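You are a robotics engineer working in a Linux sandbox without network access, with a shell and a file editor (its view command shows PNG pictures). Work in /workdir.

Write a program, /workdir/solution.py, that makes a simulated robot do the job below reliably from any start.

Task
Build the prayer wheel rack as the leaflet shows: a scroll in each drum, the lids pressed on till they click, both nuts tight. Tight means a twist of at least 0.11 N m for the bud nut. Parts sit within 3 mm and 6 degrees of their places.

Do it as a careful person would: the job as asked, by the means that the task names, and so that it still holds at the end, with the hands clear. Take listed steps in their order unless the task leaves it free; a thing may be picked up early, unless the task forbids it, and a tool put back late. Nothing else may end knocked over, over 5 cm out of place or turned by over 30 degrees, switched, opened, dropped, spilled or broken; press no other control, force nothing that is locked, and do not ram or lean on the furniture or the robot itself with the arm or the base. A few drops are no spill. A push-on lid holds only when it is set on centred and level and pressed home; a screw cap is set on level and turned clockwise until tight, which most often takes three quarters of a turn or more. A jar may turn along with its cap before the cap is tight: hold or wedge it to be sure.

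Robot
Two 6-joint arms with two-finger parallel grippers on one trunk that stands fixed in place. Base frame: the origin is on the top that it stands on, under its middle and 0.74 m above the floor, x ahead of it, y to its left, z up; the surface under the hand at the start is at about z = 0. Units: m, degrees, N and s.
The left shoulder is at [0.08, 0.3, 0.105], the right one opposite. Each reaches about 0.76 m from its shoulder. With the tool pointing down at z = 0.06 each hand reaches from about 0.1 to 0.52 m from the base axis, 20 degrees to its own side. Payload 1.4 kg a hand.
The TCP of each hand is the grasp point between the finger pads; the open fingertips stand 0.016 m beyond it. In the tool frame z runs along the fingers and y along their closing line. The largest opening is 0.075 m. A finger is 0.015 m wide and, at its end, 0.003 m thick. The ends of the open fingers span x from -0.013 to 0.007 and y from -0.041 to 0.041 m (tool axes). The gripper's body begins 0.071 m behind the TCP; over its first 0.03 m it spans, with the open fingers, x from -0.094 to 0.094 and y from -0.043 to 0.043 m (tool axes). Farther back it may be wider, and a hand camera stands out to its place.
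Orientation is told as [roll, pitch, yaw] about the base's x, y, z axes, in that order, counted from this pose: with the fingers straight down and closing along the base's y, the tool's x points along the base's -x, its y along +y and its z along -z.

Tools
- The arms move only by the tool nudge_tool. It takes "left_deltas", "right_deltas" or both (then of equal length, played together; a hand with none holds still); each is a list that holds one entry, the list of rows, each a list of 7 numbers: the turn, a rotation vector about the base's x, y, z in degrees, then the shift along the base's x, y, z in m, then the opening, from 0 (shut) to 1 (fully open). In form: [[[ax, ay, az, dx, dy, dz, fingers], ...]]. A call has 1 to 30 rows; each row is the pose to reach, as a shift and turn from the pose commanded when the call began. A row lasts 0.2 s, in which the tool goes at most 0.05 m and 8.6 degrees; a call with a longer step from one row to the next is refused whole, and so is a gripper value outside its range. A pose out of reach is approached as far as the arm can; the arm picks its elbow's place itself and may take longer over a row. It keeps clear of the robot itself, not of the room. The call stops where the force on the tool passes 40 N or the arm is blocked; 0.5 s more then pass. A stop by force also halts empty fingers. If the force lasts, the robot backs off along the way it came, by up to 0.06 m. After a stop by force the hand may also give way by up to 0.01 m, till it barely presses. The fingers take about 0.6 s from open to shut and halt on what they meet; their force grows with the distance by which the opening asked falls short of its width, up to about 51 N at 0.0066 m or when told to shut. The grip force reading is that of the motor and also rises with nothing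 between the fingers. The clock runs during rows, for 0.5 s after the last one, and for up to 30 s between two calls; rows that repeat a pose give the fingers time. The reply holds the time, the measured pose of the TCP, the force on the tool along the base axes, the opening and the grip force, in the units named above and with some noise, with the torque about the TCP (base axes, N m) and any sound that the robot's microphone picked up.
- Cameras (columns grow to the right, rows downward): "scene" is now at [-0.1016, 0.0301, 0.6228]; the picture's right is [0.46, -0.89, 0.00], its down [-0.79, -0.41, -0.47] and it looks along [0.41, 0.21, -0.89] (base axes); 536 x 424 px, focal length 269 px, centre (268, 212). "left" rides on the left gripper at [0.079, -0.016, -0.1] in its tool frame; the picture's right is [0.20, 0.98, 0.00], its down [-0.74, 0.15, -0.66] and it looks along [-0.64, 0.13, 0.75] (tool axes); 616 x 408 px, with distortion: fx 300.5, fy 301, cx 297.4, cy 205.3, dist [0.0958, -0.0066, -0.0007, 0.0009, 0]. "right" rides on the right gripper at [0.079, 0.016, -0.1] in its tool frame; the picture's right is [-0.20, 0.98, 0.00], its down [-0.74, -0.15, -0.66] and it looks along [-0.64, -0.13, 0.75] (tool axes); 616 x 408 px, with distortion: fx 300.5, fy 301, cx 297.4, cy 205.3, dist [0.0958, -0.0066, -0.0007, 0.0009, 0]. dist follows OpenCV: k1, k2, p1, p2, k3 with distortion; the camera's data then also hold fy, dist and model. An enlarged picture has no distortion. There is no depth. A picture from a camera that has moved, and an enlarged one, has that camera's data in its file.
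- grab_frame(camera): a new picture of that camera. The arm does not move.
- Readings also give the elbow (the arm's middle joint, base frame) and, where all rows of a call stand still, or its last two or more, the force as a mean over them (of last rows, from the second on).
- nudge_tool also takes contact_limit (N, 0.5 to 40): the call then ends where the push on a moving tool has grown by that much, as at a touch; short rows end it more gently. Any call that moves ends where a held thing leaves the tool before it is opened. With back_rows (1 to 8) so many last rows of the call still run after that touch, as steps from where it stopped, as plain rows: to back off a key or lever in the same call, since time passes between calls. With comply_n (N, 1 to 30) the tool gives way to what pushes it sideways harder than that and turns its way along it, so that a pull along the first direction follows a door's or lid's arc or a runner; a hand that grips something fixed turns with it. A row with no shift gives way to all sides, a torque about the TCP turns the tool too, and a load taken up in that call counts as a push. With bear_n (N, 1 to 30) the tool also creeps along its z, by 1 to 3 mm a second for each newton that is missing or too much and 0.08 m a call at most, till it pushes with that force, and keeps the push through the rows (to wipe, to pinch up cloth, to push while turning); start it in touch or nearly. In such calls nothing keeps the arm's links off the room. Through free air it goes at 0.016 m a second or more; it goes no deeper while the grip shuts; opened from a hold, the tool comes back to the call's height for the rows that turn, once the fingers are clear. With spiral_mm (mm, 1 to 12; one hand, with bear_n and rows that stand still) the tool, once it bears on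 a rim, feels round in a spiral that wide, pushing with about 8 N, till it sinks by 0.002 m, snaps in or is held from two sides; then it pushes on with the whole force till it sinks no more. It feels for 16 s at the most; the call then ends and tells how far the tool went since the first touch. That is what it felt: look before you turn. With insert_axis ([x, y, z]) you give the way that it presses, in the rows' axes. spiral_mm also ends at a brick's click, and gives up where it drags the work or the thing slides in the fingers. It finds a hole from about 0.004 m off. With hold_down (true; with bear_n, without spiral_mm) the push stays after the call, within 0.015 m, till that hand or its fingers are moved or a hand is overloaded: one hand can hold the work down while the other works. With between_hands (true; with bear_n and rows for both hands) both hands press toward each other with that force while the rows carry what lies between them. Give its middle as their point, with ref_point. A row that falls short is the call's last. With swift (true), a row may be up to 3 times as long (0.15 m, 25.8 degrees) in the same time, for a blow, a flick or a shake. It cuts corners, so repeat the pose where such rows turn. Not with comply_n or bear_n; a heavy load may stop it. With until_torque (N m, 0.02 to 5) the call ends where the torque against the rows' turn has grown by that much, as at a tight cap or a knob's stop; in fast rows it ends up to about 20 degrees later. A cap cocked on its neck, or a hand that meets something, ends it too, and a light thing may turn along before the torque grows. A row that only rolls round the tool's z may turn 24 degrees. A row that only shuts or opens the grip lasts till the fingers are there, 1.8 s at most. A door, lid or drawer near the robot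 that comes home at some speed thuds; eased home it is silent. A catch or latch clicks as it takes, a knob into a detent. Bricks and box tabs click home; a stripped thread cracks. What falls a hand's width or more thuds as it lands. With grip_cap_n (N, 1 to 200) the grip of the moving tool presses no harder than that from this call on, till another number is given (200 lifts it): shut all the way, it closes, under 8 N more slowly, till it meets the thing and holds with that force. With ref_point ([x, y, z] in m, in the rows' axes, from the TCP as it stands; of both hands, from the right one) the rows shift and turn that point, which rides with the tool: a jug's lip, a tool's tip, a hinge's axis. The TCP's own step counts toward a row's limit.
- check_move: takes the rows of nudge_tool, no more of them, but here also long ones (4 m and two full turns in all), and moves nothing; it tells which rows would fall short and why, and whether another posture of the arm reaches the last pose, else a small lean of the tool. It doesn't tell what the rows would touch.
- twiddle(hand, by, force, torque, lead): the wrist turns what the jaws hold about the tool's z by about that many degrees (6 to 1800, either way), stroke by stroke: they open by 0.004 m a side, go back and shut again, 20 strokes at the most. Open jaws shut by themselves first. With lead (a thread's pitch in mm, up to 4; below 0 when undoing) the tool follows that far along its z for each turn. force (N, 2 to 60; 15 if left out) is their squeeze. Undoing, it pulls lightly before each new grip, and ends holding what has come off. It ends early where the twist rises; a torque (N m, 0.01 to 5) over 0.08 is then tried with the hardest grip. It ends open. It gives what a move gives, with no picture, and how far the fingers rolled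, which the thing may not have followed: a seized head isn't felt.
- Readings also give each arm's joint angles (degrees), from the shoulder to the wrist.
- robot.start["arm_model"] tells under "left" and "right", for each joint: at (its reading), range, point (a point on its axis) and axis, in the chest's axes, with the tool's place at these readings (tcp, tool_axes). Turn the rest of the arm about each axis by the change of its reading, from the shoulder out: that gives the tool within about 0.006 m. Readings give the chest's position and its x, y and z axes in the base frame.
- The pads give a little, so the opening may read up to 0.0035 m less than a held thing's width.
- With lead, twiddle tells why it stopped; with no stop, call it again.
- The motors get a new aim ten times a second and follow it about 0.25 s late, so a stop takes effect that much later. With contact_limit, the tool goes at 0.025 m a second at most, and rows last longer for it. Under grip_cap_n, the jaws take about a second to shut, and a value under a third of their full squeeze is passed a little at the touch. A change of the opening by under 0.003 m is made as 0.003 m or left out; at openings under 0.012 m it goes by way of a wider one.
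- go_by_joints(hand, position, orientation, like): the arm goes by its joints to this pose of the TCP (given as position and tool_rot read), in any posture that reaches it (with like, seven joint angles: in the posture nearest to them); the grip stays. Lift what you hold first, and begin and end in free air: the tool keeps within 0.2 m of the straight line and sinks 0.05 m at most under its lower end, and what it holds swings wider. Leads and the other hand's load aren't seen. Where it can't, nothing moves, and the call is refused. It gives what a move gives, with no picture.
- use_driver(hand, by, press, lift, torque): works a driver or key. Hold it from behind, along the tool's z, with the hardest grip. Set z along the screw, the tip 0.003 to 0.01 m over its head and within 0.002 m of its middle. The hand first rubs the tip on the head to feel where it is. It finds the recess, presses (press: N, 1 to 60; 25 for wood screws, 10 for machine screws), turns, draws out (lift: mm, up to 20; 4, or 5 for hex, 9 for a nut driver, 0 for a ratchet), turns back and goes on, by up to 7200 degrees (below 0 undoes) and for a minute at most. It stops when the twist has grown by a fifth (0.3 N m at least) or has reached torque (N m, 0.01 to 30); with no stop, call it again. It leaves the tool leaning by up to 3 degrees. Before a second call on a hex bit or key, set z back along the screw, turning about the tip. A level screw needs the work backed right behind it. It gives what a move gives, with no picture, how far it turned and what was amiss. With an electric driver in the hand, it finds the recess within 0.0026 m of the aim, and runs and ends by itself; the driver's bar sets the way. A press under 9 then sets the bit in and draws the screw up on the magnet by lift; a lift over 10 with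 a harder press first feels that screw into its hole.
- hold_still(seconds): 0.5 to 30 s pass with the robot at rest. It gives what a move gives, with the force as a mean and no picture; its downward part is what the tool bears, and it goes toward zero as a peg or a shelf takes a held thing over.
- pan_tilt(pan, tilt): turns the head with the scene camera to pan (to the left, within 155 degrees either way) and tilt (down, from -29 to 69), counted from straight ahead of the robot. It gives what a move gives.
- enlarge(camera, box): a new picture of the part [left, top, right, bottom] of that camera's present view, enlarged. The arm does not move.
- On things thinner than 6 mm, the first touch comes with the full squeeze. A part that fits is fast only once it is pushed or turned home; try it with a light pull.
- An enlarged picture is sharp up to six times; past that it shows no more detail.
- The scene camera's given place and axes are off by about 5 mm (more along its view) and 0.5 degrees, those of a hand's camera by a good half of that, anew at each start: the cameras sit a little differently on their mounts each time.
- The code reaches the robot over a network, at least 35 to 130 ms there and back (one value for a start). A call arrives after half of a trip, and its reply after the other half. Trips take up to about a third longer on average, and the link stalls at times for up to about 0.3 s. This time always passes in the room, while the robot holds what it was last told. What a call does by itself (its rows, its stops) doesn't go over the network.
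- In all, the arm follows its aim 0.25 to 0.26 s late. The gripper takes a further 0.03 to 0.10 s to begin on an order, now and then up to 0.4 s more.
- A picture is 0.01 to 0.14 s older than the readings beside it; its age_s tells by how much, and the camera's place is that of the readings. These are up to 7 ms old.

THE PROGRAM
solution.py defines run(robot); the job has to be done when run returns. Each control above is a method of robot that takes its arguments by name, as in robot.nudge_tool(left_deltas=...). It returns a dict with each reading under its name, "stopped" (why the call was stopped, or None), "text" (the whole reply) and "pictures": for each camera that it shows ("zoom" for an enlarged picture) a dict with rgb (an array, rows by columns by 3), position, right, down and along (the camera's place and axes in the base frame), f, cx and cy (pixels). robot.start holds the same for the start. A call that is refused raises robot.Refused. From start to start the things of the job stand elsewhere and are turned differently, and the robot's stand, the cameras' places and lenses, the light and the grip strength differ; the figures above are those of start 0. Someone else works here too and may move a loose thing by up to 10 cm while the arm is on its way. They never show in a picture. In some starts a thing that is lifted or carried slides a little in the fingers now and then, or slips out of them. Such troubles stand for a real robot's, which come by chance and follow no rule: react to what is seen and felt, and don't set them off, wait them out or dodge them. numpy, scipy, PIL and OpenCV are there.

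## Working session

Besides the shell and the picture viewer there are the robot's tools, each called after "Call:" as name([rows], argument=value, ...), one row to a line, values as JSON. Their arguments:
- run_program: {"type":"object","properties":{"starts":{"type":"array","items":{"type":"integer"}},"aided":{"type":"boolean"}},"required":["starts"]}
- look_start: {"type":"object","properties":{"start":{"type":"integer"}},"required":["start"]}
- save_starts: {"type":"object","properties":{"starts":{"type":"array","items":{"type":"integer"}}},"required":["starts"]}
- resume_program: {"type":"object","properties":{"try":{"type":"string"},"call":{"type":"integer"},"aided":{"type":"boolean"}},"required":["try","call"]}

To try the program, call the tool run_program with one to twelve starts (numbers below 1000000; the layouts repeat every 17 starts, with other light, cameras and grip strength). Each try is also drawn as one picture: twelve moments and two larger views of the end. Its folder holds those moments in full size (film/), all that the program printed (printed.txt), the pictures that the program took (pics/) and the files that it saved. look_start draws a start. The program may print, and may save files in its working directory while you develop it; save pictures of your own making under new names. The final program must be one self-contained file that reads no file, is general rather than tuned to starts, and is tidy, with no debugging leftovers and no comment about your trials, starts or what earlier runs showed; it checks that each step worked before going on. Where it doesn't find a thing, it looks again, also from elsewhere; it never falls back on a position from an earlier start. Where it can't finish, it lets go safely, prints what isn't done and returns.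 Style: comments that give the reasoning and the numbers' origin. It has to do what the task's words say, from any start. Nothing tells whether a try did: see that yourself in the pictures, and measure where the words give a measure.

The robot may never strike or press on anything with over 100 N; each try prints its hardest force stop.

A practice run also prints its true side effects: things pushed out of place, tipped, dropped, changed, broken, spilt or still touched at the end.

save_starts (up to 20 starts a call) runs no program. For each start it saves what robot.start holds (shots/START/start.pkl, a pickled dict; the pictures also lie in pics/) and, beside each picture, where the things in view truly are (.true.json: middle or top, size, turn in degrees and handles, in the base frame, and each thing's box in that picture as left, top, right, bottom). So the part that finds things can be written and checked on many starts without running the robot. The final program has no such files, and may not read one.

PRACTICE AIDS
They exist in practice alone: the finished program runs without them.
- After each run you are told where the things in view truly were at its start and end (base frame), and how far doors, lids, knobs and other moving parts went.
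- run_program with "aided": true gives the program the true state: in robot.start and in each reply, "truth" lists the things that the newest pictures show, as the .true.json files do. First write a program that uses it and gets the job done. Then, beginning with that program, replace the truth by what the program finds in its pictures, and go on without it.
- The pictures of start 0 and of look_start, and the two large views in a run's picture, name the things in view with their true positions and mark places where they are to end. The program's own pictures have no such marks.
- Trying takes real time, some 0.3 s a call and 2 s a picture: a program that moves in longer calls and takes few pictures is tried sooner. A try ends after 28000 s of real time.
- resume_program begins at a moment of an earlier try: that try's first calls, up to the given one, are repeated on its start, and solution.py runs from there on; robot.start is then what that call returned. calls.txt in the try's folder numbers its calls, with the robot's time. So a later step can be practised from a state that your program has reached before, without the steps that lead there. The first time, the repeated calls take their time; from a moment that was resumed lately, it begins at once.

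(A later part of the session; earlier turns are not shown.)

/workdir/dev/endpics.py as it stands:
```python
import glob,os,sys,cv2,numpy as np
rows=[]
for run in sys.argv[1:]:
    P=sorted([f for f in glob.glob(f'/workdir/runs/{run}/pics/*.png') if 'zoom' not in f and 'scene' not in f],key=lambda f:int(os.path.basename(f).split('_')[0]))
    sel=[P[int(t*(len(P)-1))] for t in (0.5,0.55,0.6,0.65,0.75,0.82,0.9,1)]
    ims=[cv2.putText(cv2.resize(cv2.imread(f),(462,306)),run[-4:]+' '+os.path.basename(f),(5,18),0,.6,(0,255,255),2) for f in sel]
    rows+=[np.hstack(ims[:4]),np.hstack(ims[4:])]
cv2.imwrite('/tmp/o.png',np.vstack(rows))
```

View /tmp/o.png

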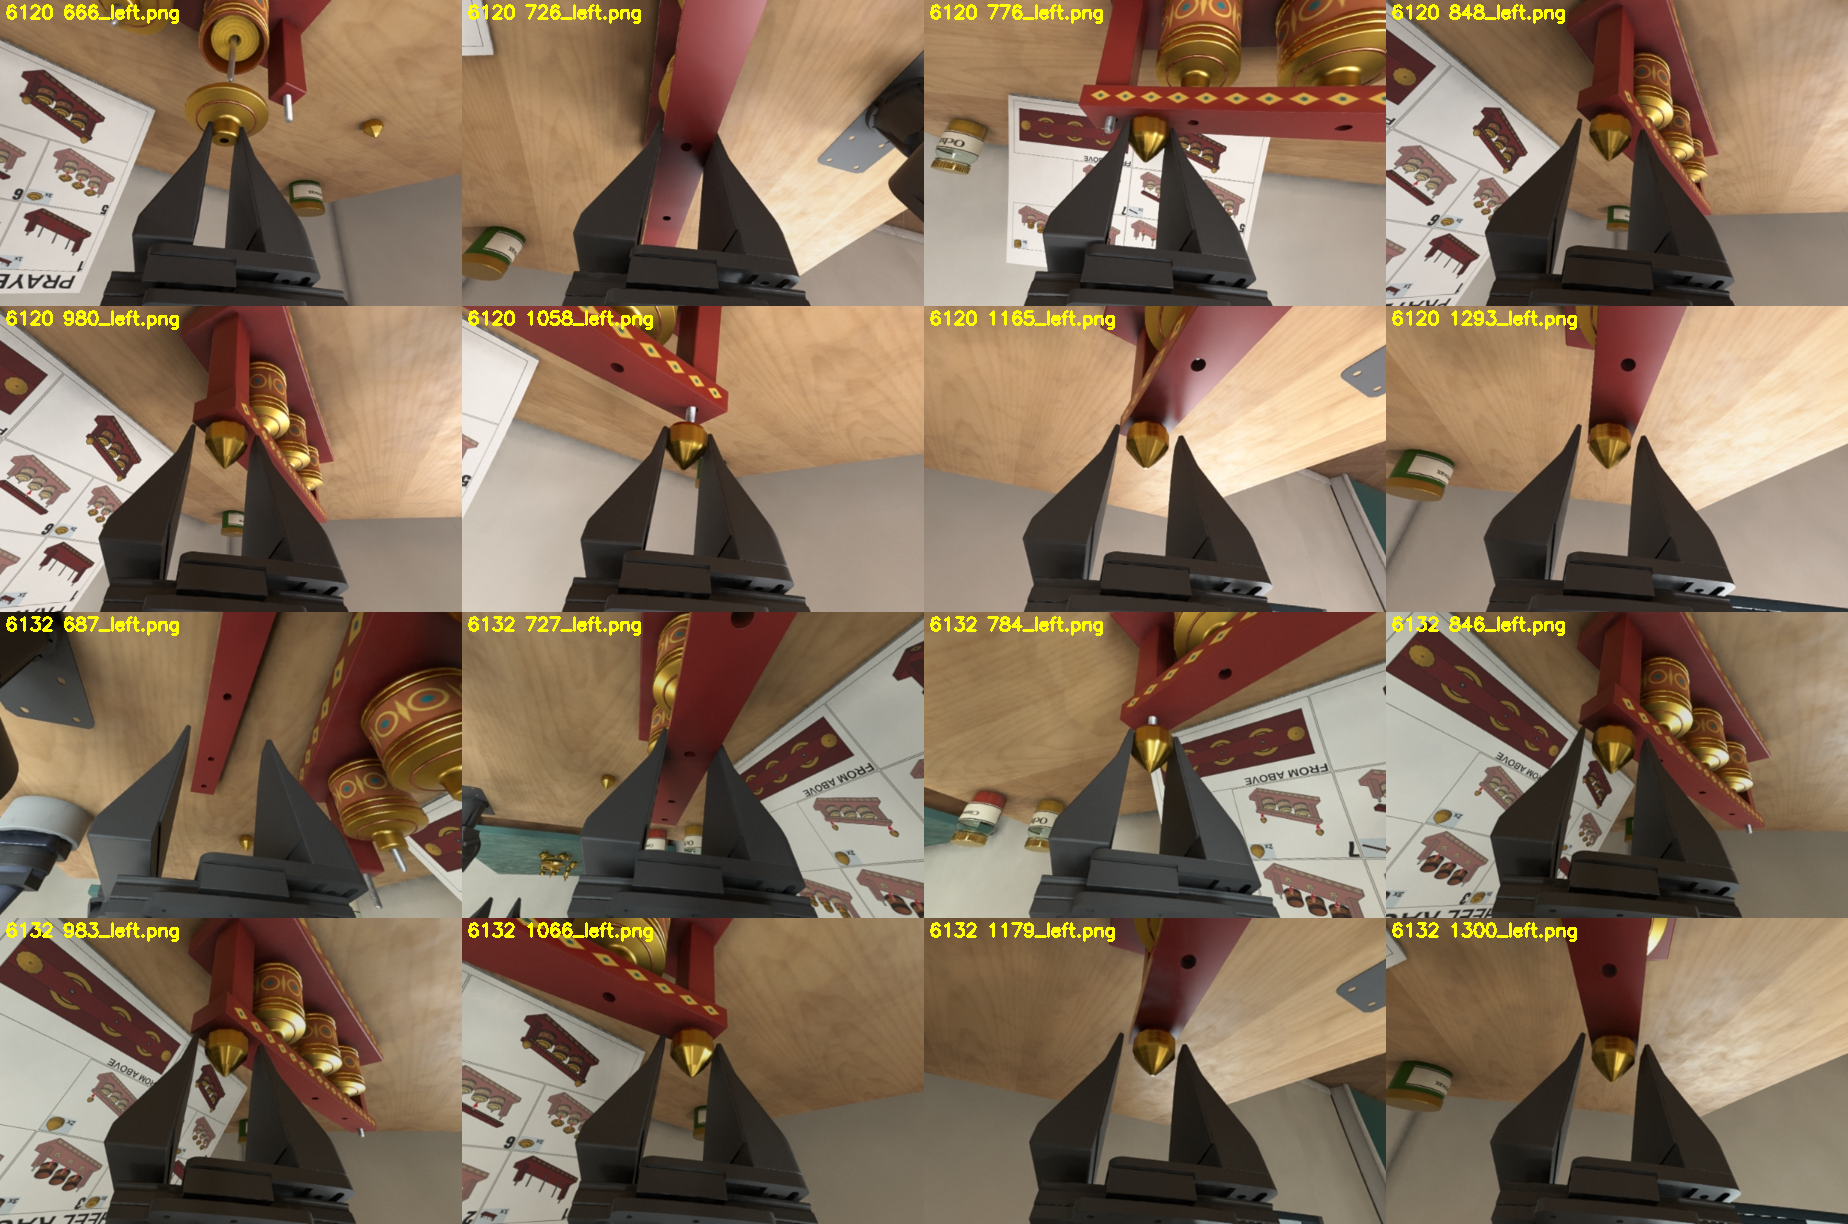

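Call:
run_program(starts=[6121,6126,6127,6130,6131,6152])

```text
start 6121: the program ran to its end; ended at 1347 s after 1483 calls; force stops 0; side effects: none; picture: runs/060_start6121/film.png
truly, at the start (base frame, m): wheel stand middle [0.276, 0.07, 0.066], turned -90.0 degrees; bearing bush middle [0.35, 0.047, 0.005], turned -91.0 degrees; wheel drum middle [0.201, 0.335, 0.024], turned -49.0 degrees; paper scroll middle [0.401, 0.543, 0.019], turned 147.0 degrees; bearing bush middle [0.118, 0.113, 0.005], turned 10.0 degrees; wheel drum middle [0.11, 0.483, 0.024], turned 135.0 degrees; paper scroll middle [0.273, -0.276, 0.019], turned 119.0 degrees; bearing bush middle [0.126, -0.015, 0.005], turned -129.0 degrees; wheel drum middle [0.198, -0.161, 0.024], turned 4.0 degrees; paper scroll middle [0.202, -0.349, 0.019], turned 65.0 degrees; top rail middle [0.195, 0.059, 0.008], turned -89.0 degrees; drum lid middle [0.375, 0.128, 0.013], turned -180.0 degrees; drum lid middle [0.334, -0.166, 0.013], turned -34.0 degrees; drum lid middle [0.517, -0.254, 0.013], turned -170.0 degrees; bud nut middle [0.408, 0.439, 0.014], turned -23.0 degrees; bud nut middle [0.403, -0.193, 0.014], turned -98.0 degrees
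truly, at the end (base frame, m): wheel stand middle [0.276, 0.07, 0.066], turned -90.0 degrees; wheel drum middle [0.276, 0.145, 0.059], turned -173.0 degrees; wheel drum middle [0.277, 0.07, 0.059], turned -26.0 degrees; wheel drum middle [0.277, -0.006, 0.059], turned 10.0 degrees; top rail middle [0.277, 0.07, 0.114], turned -90.0 degrees; drum lid middle [0.276, 0.145, 0.09], turned -149.0 degrees; drum lid middle [0.277, 0.07, 0.09], turned -4.0 degrees; drum lid middle [0.277, -0.006, 0.09], turned -116.0 degrees; bud nut middle [0.276, 0.198, 0.135], turned -86.0 degrees; bud nut middle [0.277, -0.058, 0.135], turned -29.0 degrees; lid middle [0.545, -0.53, 0.104], turned -90.0 degrees; cinnabar jar middle [0.545, -0.53, 0.054], turned -90.0 degrees
nut: tight at 0.28 N m
nut: the nut didn't come to stand on the rail
nut: the nut didn't come to stand on the rail
nut: tight at 0.28 N m
The rack is built.

start 6126: the program ran to its end; ended at 1082 s after 1257 calls; force stops 0; side effects: none; picture: runs/060_start6126/film.png
truly, at the start (base frame, m): wheel stand middle [0.286, 0.299, 0.066], turned 88.0 degrees; bearing bush middle [0.409, 0.413, 0.005], turned -101.0 degrees; wheel drum middle [0.136, 0.473, 0.024], turned -77.0 degrees; paper scroll middle [0.332, 0.558, 0.019], turned 88.0 degrees; bearing bush middle [0.386, 0.272, 0.005], turned -137.0 degrees; wheel drum middle [0.152, 0.616, 0.024], turned -127.0 degrees; paper scroll middle [0.098, -0.084, 0.019], turned 154.0 degrees; bearing bush middle [0.218, -0.292, 0.005], turned 11.0 degrees; wheel drum middle [0.134, 0.2, 0.024], turned -73.0 degrees; paper scroll middle [0.527, -0.006, 0.019], turned 176.0 degrees; top rail middle [0.204, 0.269, 0.008], turned -91.0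 degrees; drum lid middle [0.402, 0.347, 0.013], turned -139.0 degrees; drum lid middle [0.269, -0.084, 0.013], turned -16.0 degrees; drum lid middle [0.102, 0.016, 0.013], turned 156.0 degrees; bud nut middle [0.222, 0.677, 0.014], turned -19.0 degrees; bud nut middle [0.222, 0.041, 0.014], turned -24.0 degrees
truly, at the end (base frame, m): wheel stand middle [0.286, 0.299, 0.066], turned 88.0 degrees; wheel drum middle [0.284, 0.223, 0.059], turned 102.0 degrees; top rail middle [0.287, 0.298, 0.114], turned 88.0 degrees; drum lid middle [0.289, 0.375, 0.09], turned -170.0 degrees; drum lid middle [0.284, 0.223, 0.09], turned 37.0 degrees; bud nut middle [0.29, 0.427, 0.135], turned -73.0 degrees; bud nut middle [0.282, 0.171, 0.135], turned 6.0 degrees; leaflet middle [0.554, 0.378, 0.133], turned -90.0 degrees; lid middle [0.545, -0.33, 0.104], turned -90.0 degrees; cinnabar jar middle [0.545, -0.33, 0.054], turned -90.0 degrees
nut: tight at 0.22 N m
nut: tight at 0.24 N m
The rack is built.

start 6127: the program ran to its end; ended at 1130 s after 1267 calls; force stops 0; side effects: none; picture: runs/060_start6127/film.png
truly, at the start (base frame, m): wheel stand middle [0.29, 0.07, 0.066], turned -90.0 degrees; bearing bush middle [0.411, 0.181, 0.005], turned 57.0 degrees; wheel drum middle [0.225, 0.287, 0.024], turned -46.0 degrees; paper scroll middle [0.355, 0.516, 0.019], turned -108.0 degrees; wheel drum middle [0.394, 0.416, 0.024], turned -16.0 degrees; paper scroll middle [0.096, -0.003, 0.019], turned -134.0 degrees; bearing bush middle [0.078, 0.11, 0.005], turned 67.0 degrees; wheel drum middle [0.293, -0.256, 0.024], turned -133.0 degrees; paper scroll middle [0.389, -0.018, 0.019], turned -66.0 degrees; top rail middle [0.198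, -0.033, 0.008], turned -86.0 degrees; drum lid middle [0.034, -0.114, 0.013], turned -3.0 degrees; drum lid middle [0.364, -0.136, 0.013], turned 174.0 degrees; bud nut middle [0.2, 0.166, 0.014], turned -111.0 degrees; bud nut middle [0.409, -0.277, 0.014], turned 114.0 degrees; lid middle [0.635, -0.43, 0.104], turned -90.0 degrees; lid middle [0.545, -0.53, 0.104], turned -90.0 degrees
truly, at the end (base frame, m): wheel stand middle [0.29, 0.07, 0.066], turned -90.0 degrees; wheel drum middle [0.29, 0.07, 0.059], turned -149.0 degrees; wheel drum middle [0.29, 0.146, 0.059], turned -106.0 degrees; wheel drum middle [0.29, -0.006, 0.059], turned -79.0 degrees; top rail middle [0.29, 0.071, 0.114], turned -90.0 degrees; drum lid middle [0.29, 0.146, 0.09], turned 71.0 degrees; drum lid middle [0.29, -0.006, 0.09], turned -21.0 degrees; drum lid middle [0.29, 0.07, 0.09], turned -157.0 degrees; bud nut middle [0.29, 0.198, 0.135], turned -56.0 degrees; bud nut middle [0.29, -0.058, 0.135], turned 146.0 degrees; lid middle [0.545, -0.53, 0.104], turned -90.0 degrees; cinnabar jar middle [0.545, -0.53, 0.054], turned -90.0 degrees; lid middle [0.585, 0.61, 0.065], turned -90.0 degrees
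nut: tight at 0.23 N m
nut: tight at 0.22 N m
The rack is built.

start 6130: the program ran to its end; ended at 1169 s after 1311 calls; force stops 0; side effects: none; picture: runs/060_start6130/film.png
truly, at the start (base frame, m): wheel stand middle [0.335, 0.07, 0.066], turned 89.0 degrees; wheel drum middle [0.231, 0.274, 0.024], turned -52.0 degrees; paper scroll middle [0.469, 0.323, 0.019], turned 96.0 degrees; paper scroll middle [0.243, -0.247, 0.019], turned 13.0 degrees; bearing bush middle [0.15, 0.031, 0.005], turned 96.0 degrees; wheel drum middle [0.223, -0.168, 0.024], turned 103.0 degrees; paper scroll middle [0.361, -0.256, 0.019], turned -159.0 degrees; top rail middle [0.228, 0.056, 0.008], turned -100.0 degrees; drum lid middle [0.314, 0.345, 0.013], turned 0.0 degrees; drum lid middle [0.371, -0.15, 0.013], turned -71.0 degrees; drum lid middle [0.304, -0.356, 0.013], turned -23.0 degrees; bud nut middle [0.115, 0.134, 0.014], turned 165.0 degrees; bud nut middle [0.154, -0.119, 0.014], turned 105.0 degrees; lid middle [0.635, -0.43, 0.104], turned -90.0 degrees; lid middle [0.545, -0.53, 0.104], turned -90.0 degrees; ochre jar middle [0.635, -0.43, 0.054], turned -90.0 degrees
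truly, at the end (base frame, m): wheel stand middle [0.335, 0.07, 0.066], turned 89.0 degrees; wheel drum middle [0.336, 0.146, 0.059], turned -59.0 degrees; wheel drum middle [0.336, 0.071, 0.059], turned -178.0 degrees; wheel drum middle [0.334, -0.005, 0.059], turned 108.0 degrees; top rail middle [0.335, 0.07, 0.114], turned -91.0 degrees; drum lid middle [0.336, 0.146, 0.09], turned -43.0 degrees; drum lid middle [0.336, 0.071, 0.09], turned -43.0 degrees; drum lid middle [0.334, -0.005, 0.09], turned 31.0 degrees; bud nut middle [0.334, -0.058, 0.135], turned 113.0 degrees; bud nut middle [0.337, 0.198, 0.135], turned 150.0 degrees; lid middle [0.545, -0.53, 0.104], turned -90.0 degrees; cinnabar jar middle [0.545, -0.53, 0.054], turned -90.0 degrees; lid middle [0.585, 0.61, 0.065], turned -90.0 degrees; beeswax tin middle [0.585, 0.61, 0.035], turned -90.0 degrees
nut: tight at 0.25 N m
nut: tight at 0.21 N m
The rack is built.

start 6131: the program ran to its end; ended at 1205 s after 1394 calls; force stops 0; side effects: none; picture: runs/060_start6131/film.png
truly, at the start (base frame, m): wheel stand middle [0.29, -0.03, 0.066], turned -90.0 degrees; bearing bush middle [0.138, -0.041, 0.005], turned 87.0 degrees; wheel drum middle [0.327, 0.433, 0.024], turned 73.0 degrees; paper scroll middle [0.44, 0.256, 0.019], turned -9.0 degrees; bearing bush middle [0.374, 0.252, 0.005], turned -121.0 degrees; wheel drum middle [0.44, 0.34, 0.024], turned 12.0 degrees; bearing bush middle [0.452, -0.217, 0.005], turned -11.0 degrees; wheel drum middle [0.277, -0.295, 0.024], turned 32.0 degrees; paper scroll middle [0.127, -0.13, 0.019], turned 175.0 degrees; top rail middle [0.197, -0.03, 0.008], turned -90.0 degrees; drum lid middle [0.41, 0.101, 0.013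], turned 17.0 degrees; drum lid middle [0.089, -0.522, 0.013], turned 8.0 degrees; drum lid middle [0.444, -0.346, 0.013], turned -48.0 degrees; bud nut middle [0.302, 0.167, 0.014], turned 98.0 degrees; bud nut middle [0.414, -0.469, 0.014], turned 125.0 degrees; lid middle [0.585, 0.51, 0.065], turned -90.0 degrees
truly, at the end (base frame, m): wheel stand middle [0.29, -0.03, 0.066], turned -90.0 degrees; wheel drum middle [0.29, 0.046, 0.059], turned -17.0 degrees; wheel drum middle [0.289, -0.106, 0.059], turned -55.0 degrees; wheel drum middle [0.29, -0.03, 0.059], turned 99.0 degrees; top rail middle [0.289, -0.03, 0.114], turned -90.0 degrees; drum lid middle [0.29, 0.046, 0.09], turned 11.0 degrees; drum lid middle [0.29, -0.03, 0.09], turned 145.0 degrees; drum lid middle [0.289, -0.106, 0.09], turned 6.0 degrees; bud nut middle [0.29, 0.098, 0.135], turned 62.0 degrees; bud nut middle [0.289, -0.158, 0.135], turned 170.0 degrees; lid middle [0.545, -0.63, 0.104], turned -90.0 degrees; cinnabar jar middle [0.545, -0.63, 0.054], turned -90.0 degrees; lid middle [0.585, 0.51, 0.065], turned -90.0 degrees
nut: tight at 0.27 N m
nut: the nut isn't where the move was planned
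nut: the left arm stopped: stopped in row 6 (left hand): the held thing left the tool; the commanded pose is now the measured one
nut: tight at 0.23 N m
The rack is built.

start 6152: the program ran to its end; ended at 1204 s after 1314 calls; force stops 0; side effects: none; picture: runs/060_start6152/film.png
truly, at the start (base frame, m): wheel stand middle [0.386, -0.192, 0.066], turned -45.0 degrees; bearing bush middle [0.193, -0.055, 0.005], turned 122.0 degrees; wheel drum middle [0.121, 0.048, 0.024], turned -47.0 degrees; paper scroll middle [0.005, 0.161, 0.019], turned 179.0 degrees; bearing bush middle [0.323, 0.079, 0.005], turned 7.0 degrees; wheel drum middle [0.079, -0.059, 0.024], turned 157.0 degrees; paper scroll middle [0.355, -0.483, 0.019], turned -104.0 degrees; bearing bush middle [0.176, -0.128, 0.005], turned -146.0 degrees; wheel drum middle [0.659, -0.18, 0.024], turned -155.0 degrees; paper scroll middle [0.627, -0.549, 0.019], turned -25.0 degrees; top rail middle [0.28, -0.303, 0.008], turned -18.0 degrees; drum lid middle [0.242, -0.019, 0.013], turned -51.0 degrees; drum lid middle [0.403, -0.039, 0.013], turned 99.0 degrees; drum lid middle [0.536, -0.389, 0.013], turned 148.0 degrees; bud nut middle [0.313, 0.02, 0.014], turned -55.0 degrees; bud nut middle [0.567, -0.316, 0.014], turned -97.0 degrees
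truly, at the end (base frame, m): wheel stand middle [0.386, -0.192, 0.066], turned -45.0 degrees; wheel drum middle [0.332, -0.138, 0.059], turned -153.0 degrees; wheel drum middle [0.44, -0.246, 0.059], turned 28.0 degrees; wheel drum middle [0.386, -0.192, 0.059], turned -164.0 degrees; top rail middle [0.386, -0.192, 0.114], turned -45.0 degrees; drum lid middle [0.332, -0.138, 0.09], turned -72.0 degrees; drum lid middle [0.44, -0.246, 0.09], turned 114.0 degrees; drum lid middle [0.386, -0.192, 0.09], turned -174.0 degrees; bud nut middle [0.476, -0.282, 0.135], turned -108.0 degrees; bud nut middle [0.295, -0.101, 0.135], turned -82.0 degrees; leaflet middle [0.541, 0.081, 0.133], turned -50.0 degrees; beeswax tin middle [0.194, 0.421, 0.035], turned -45.0 degrees
nut: tight at 0.23 N m
nut: tight at 0.25 N m
The rack is built.
```

```bash
cd /workdir; python dev/endpics.py 060_start6126; md5sum solution.py bak/final_058.py runs/060_start6152/solution.py; grep -n "open(\|pickle\|truth\|DEV\|^import\|^from" solution.py; sed -n 1,22p solution.py; grep -c "held thing left" runs/058_*/printed.txt runs/059_*/printed.txt runs/060_*/printed.txt | grep -v ":0"; cat runs/058_*/printed.txt runs/059_*/printed.txt runs/060_*/printed.txt | grep -o "tight at [0-9.]*" | sort | sed -n '1p;$p'
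```

```text
979253b38cc3ad16da4d2a27ccece4ed  solution.py
979253b38cc3ad16da4d2a27ccece4ed  bak/final_058.py
979253b38cc3ad16da4d2a27ccece4ed  runs/060_start6152/solution.py
10:import contextlib
11:import copy
12:import itertools
13:import re
15:import cv2
16:import numpy as np
17:from scipy.spatial.transform import Rotation
"""Build the prayer wheel rack in the leaflet's order: bushes, drums, scrolls, lids, rail, nuts.

The arms are soft, and their readings are off by millimetres and degrees, while the parts fit with
less than a millimetre of play. So the program goes by what it sees: it fits models of the parts to
the cameras' pictures, and lines up what a hand holds with the stand in one and the same picture.
Each step is checked by sight, by the fingers' opening, by the lids' click or by the nuts' torque.
When a check fails, the hands back off, everything is looked at again, and the step is planned anew.
"""

import contextlib
import copy
import itertools
import re

import cv2
import numpy as np
from scipy.spatial.transform import Rotation

inv, norm = np.linalg.inv, np.linalg.norm
MM = 1e-3
UP = np.array([0, 0, 1.0])

runs/058_start6128/printed.txt:2
runs/058_start6133/printed.txt:1
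runs/058_start6136/printed.txt:1
runs/059_start6125/printed.txt:1
runs/059_start6134/printed.txt:2
runs/060_start6131/printed.txt:1
tight at 0.19
tight at 0.34
```

View /tmp/o.png

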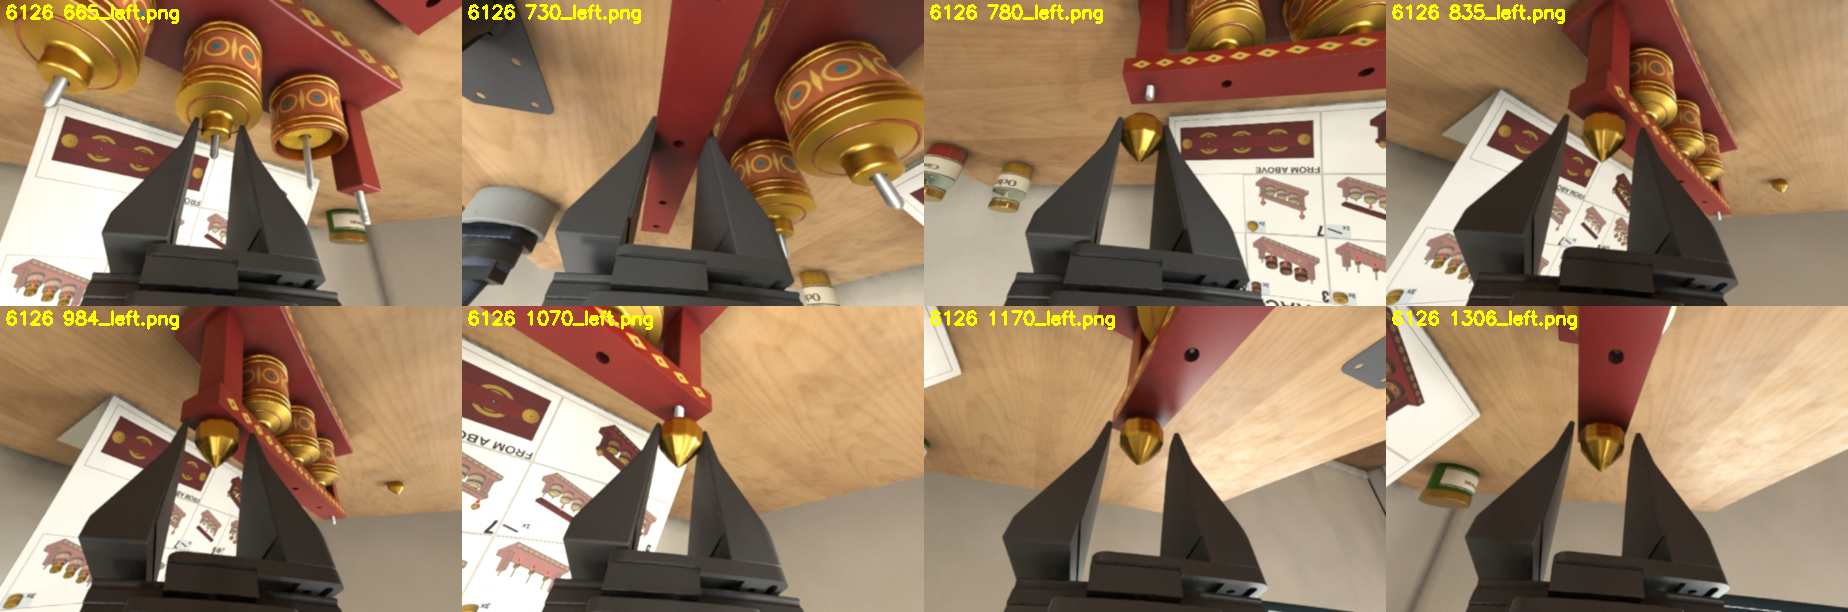

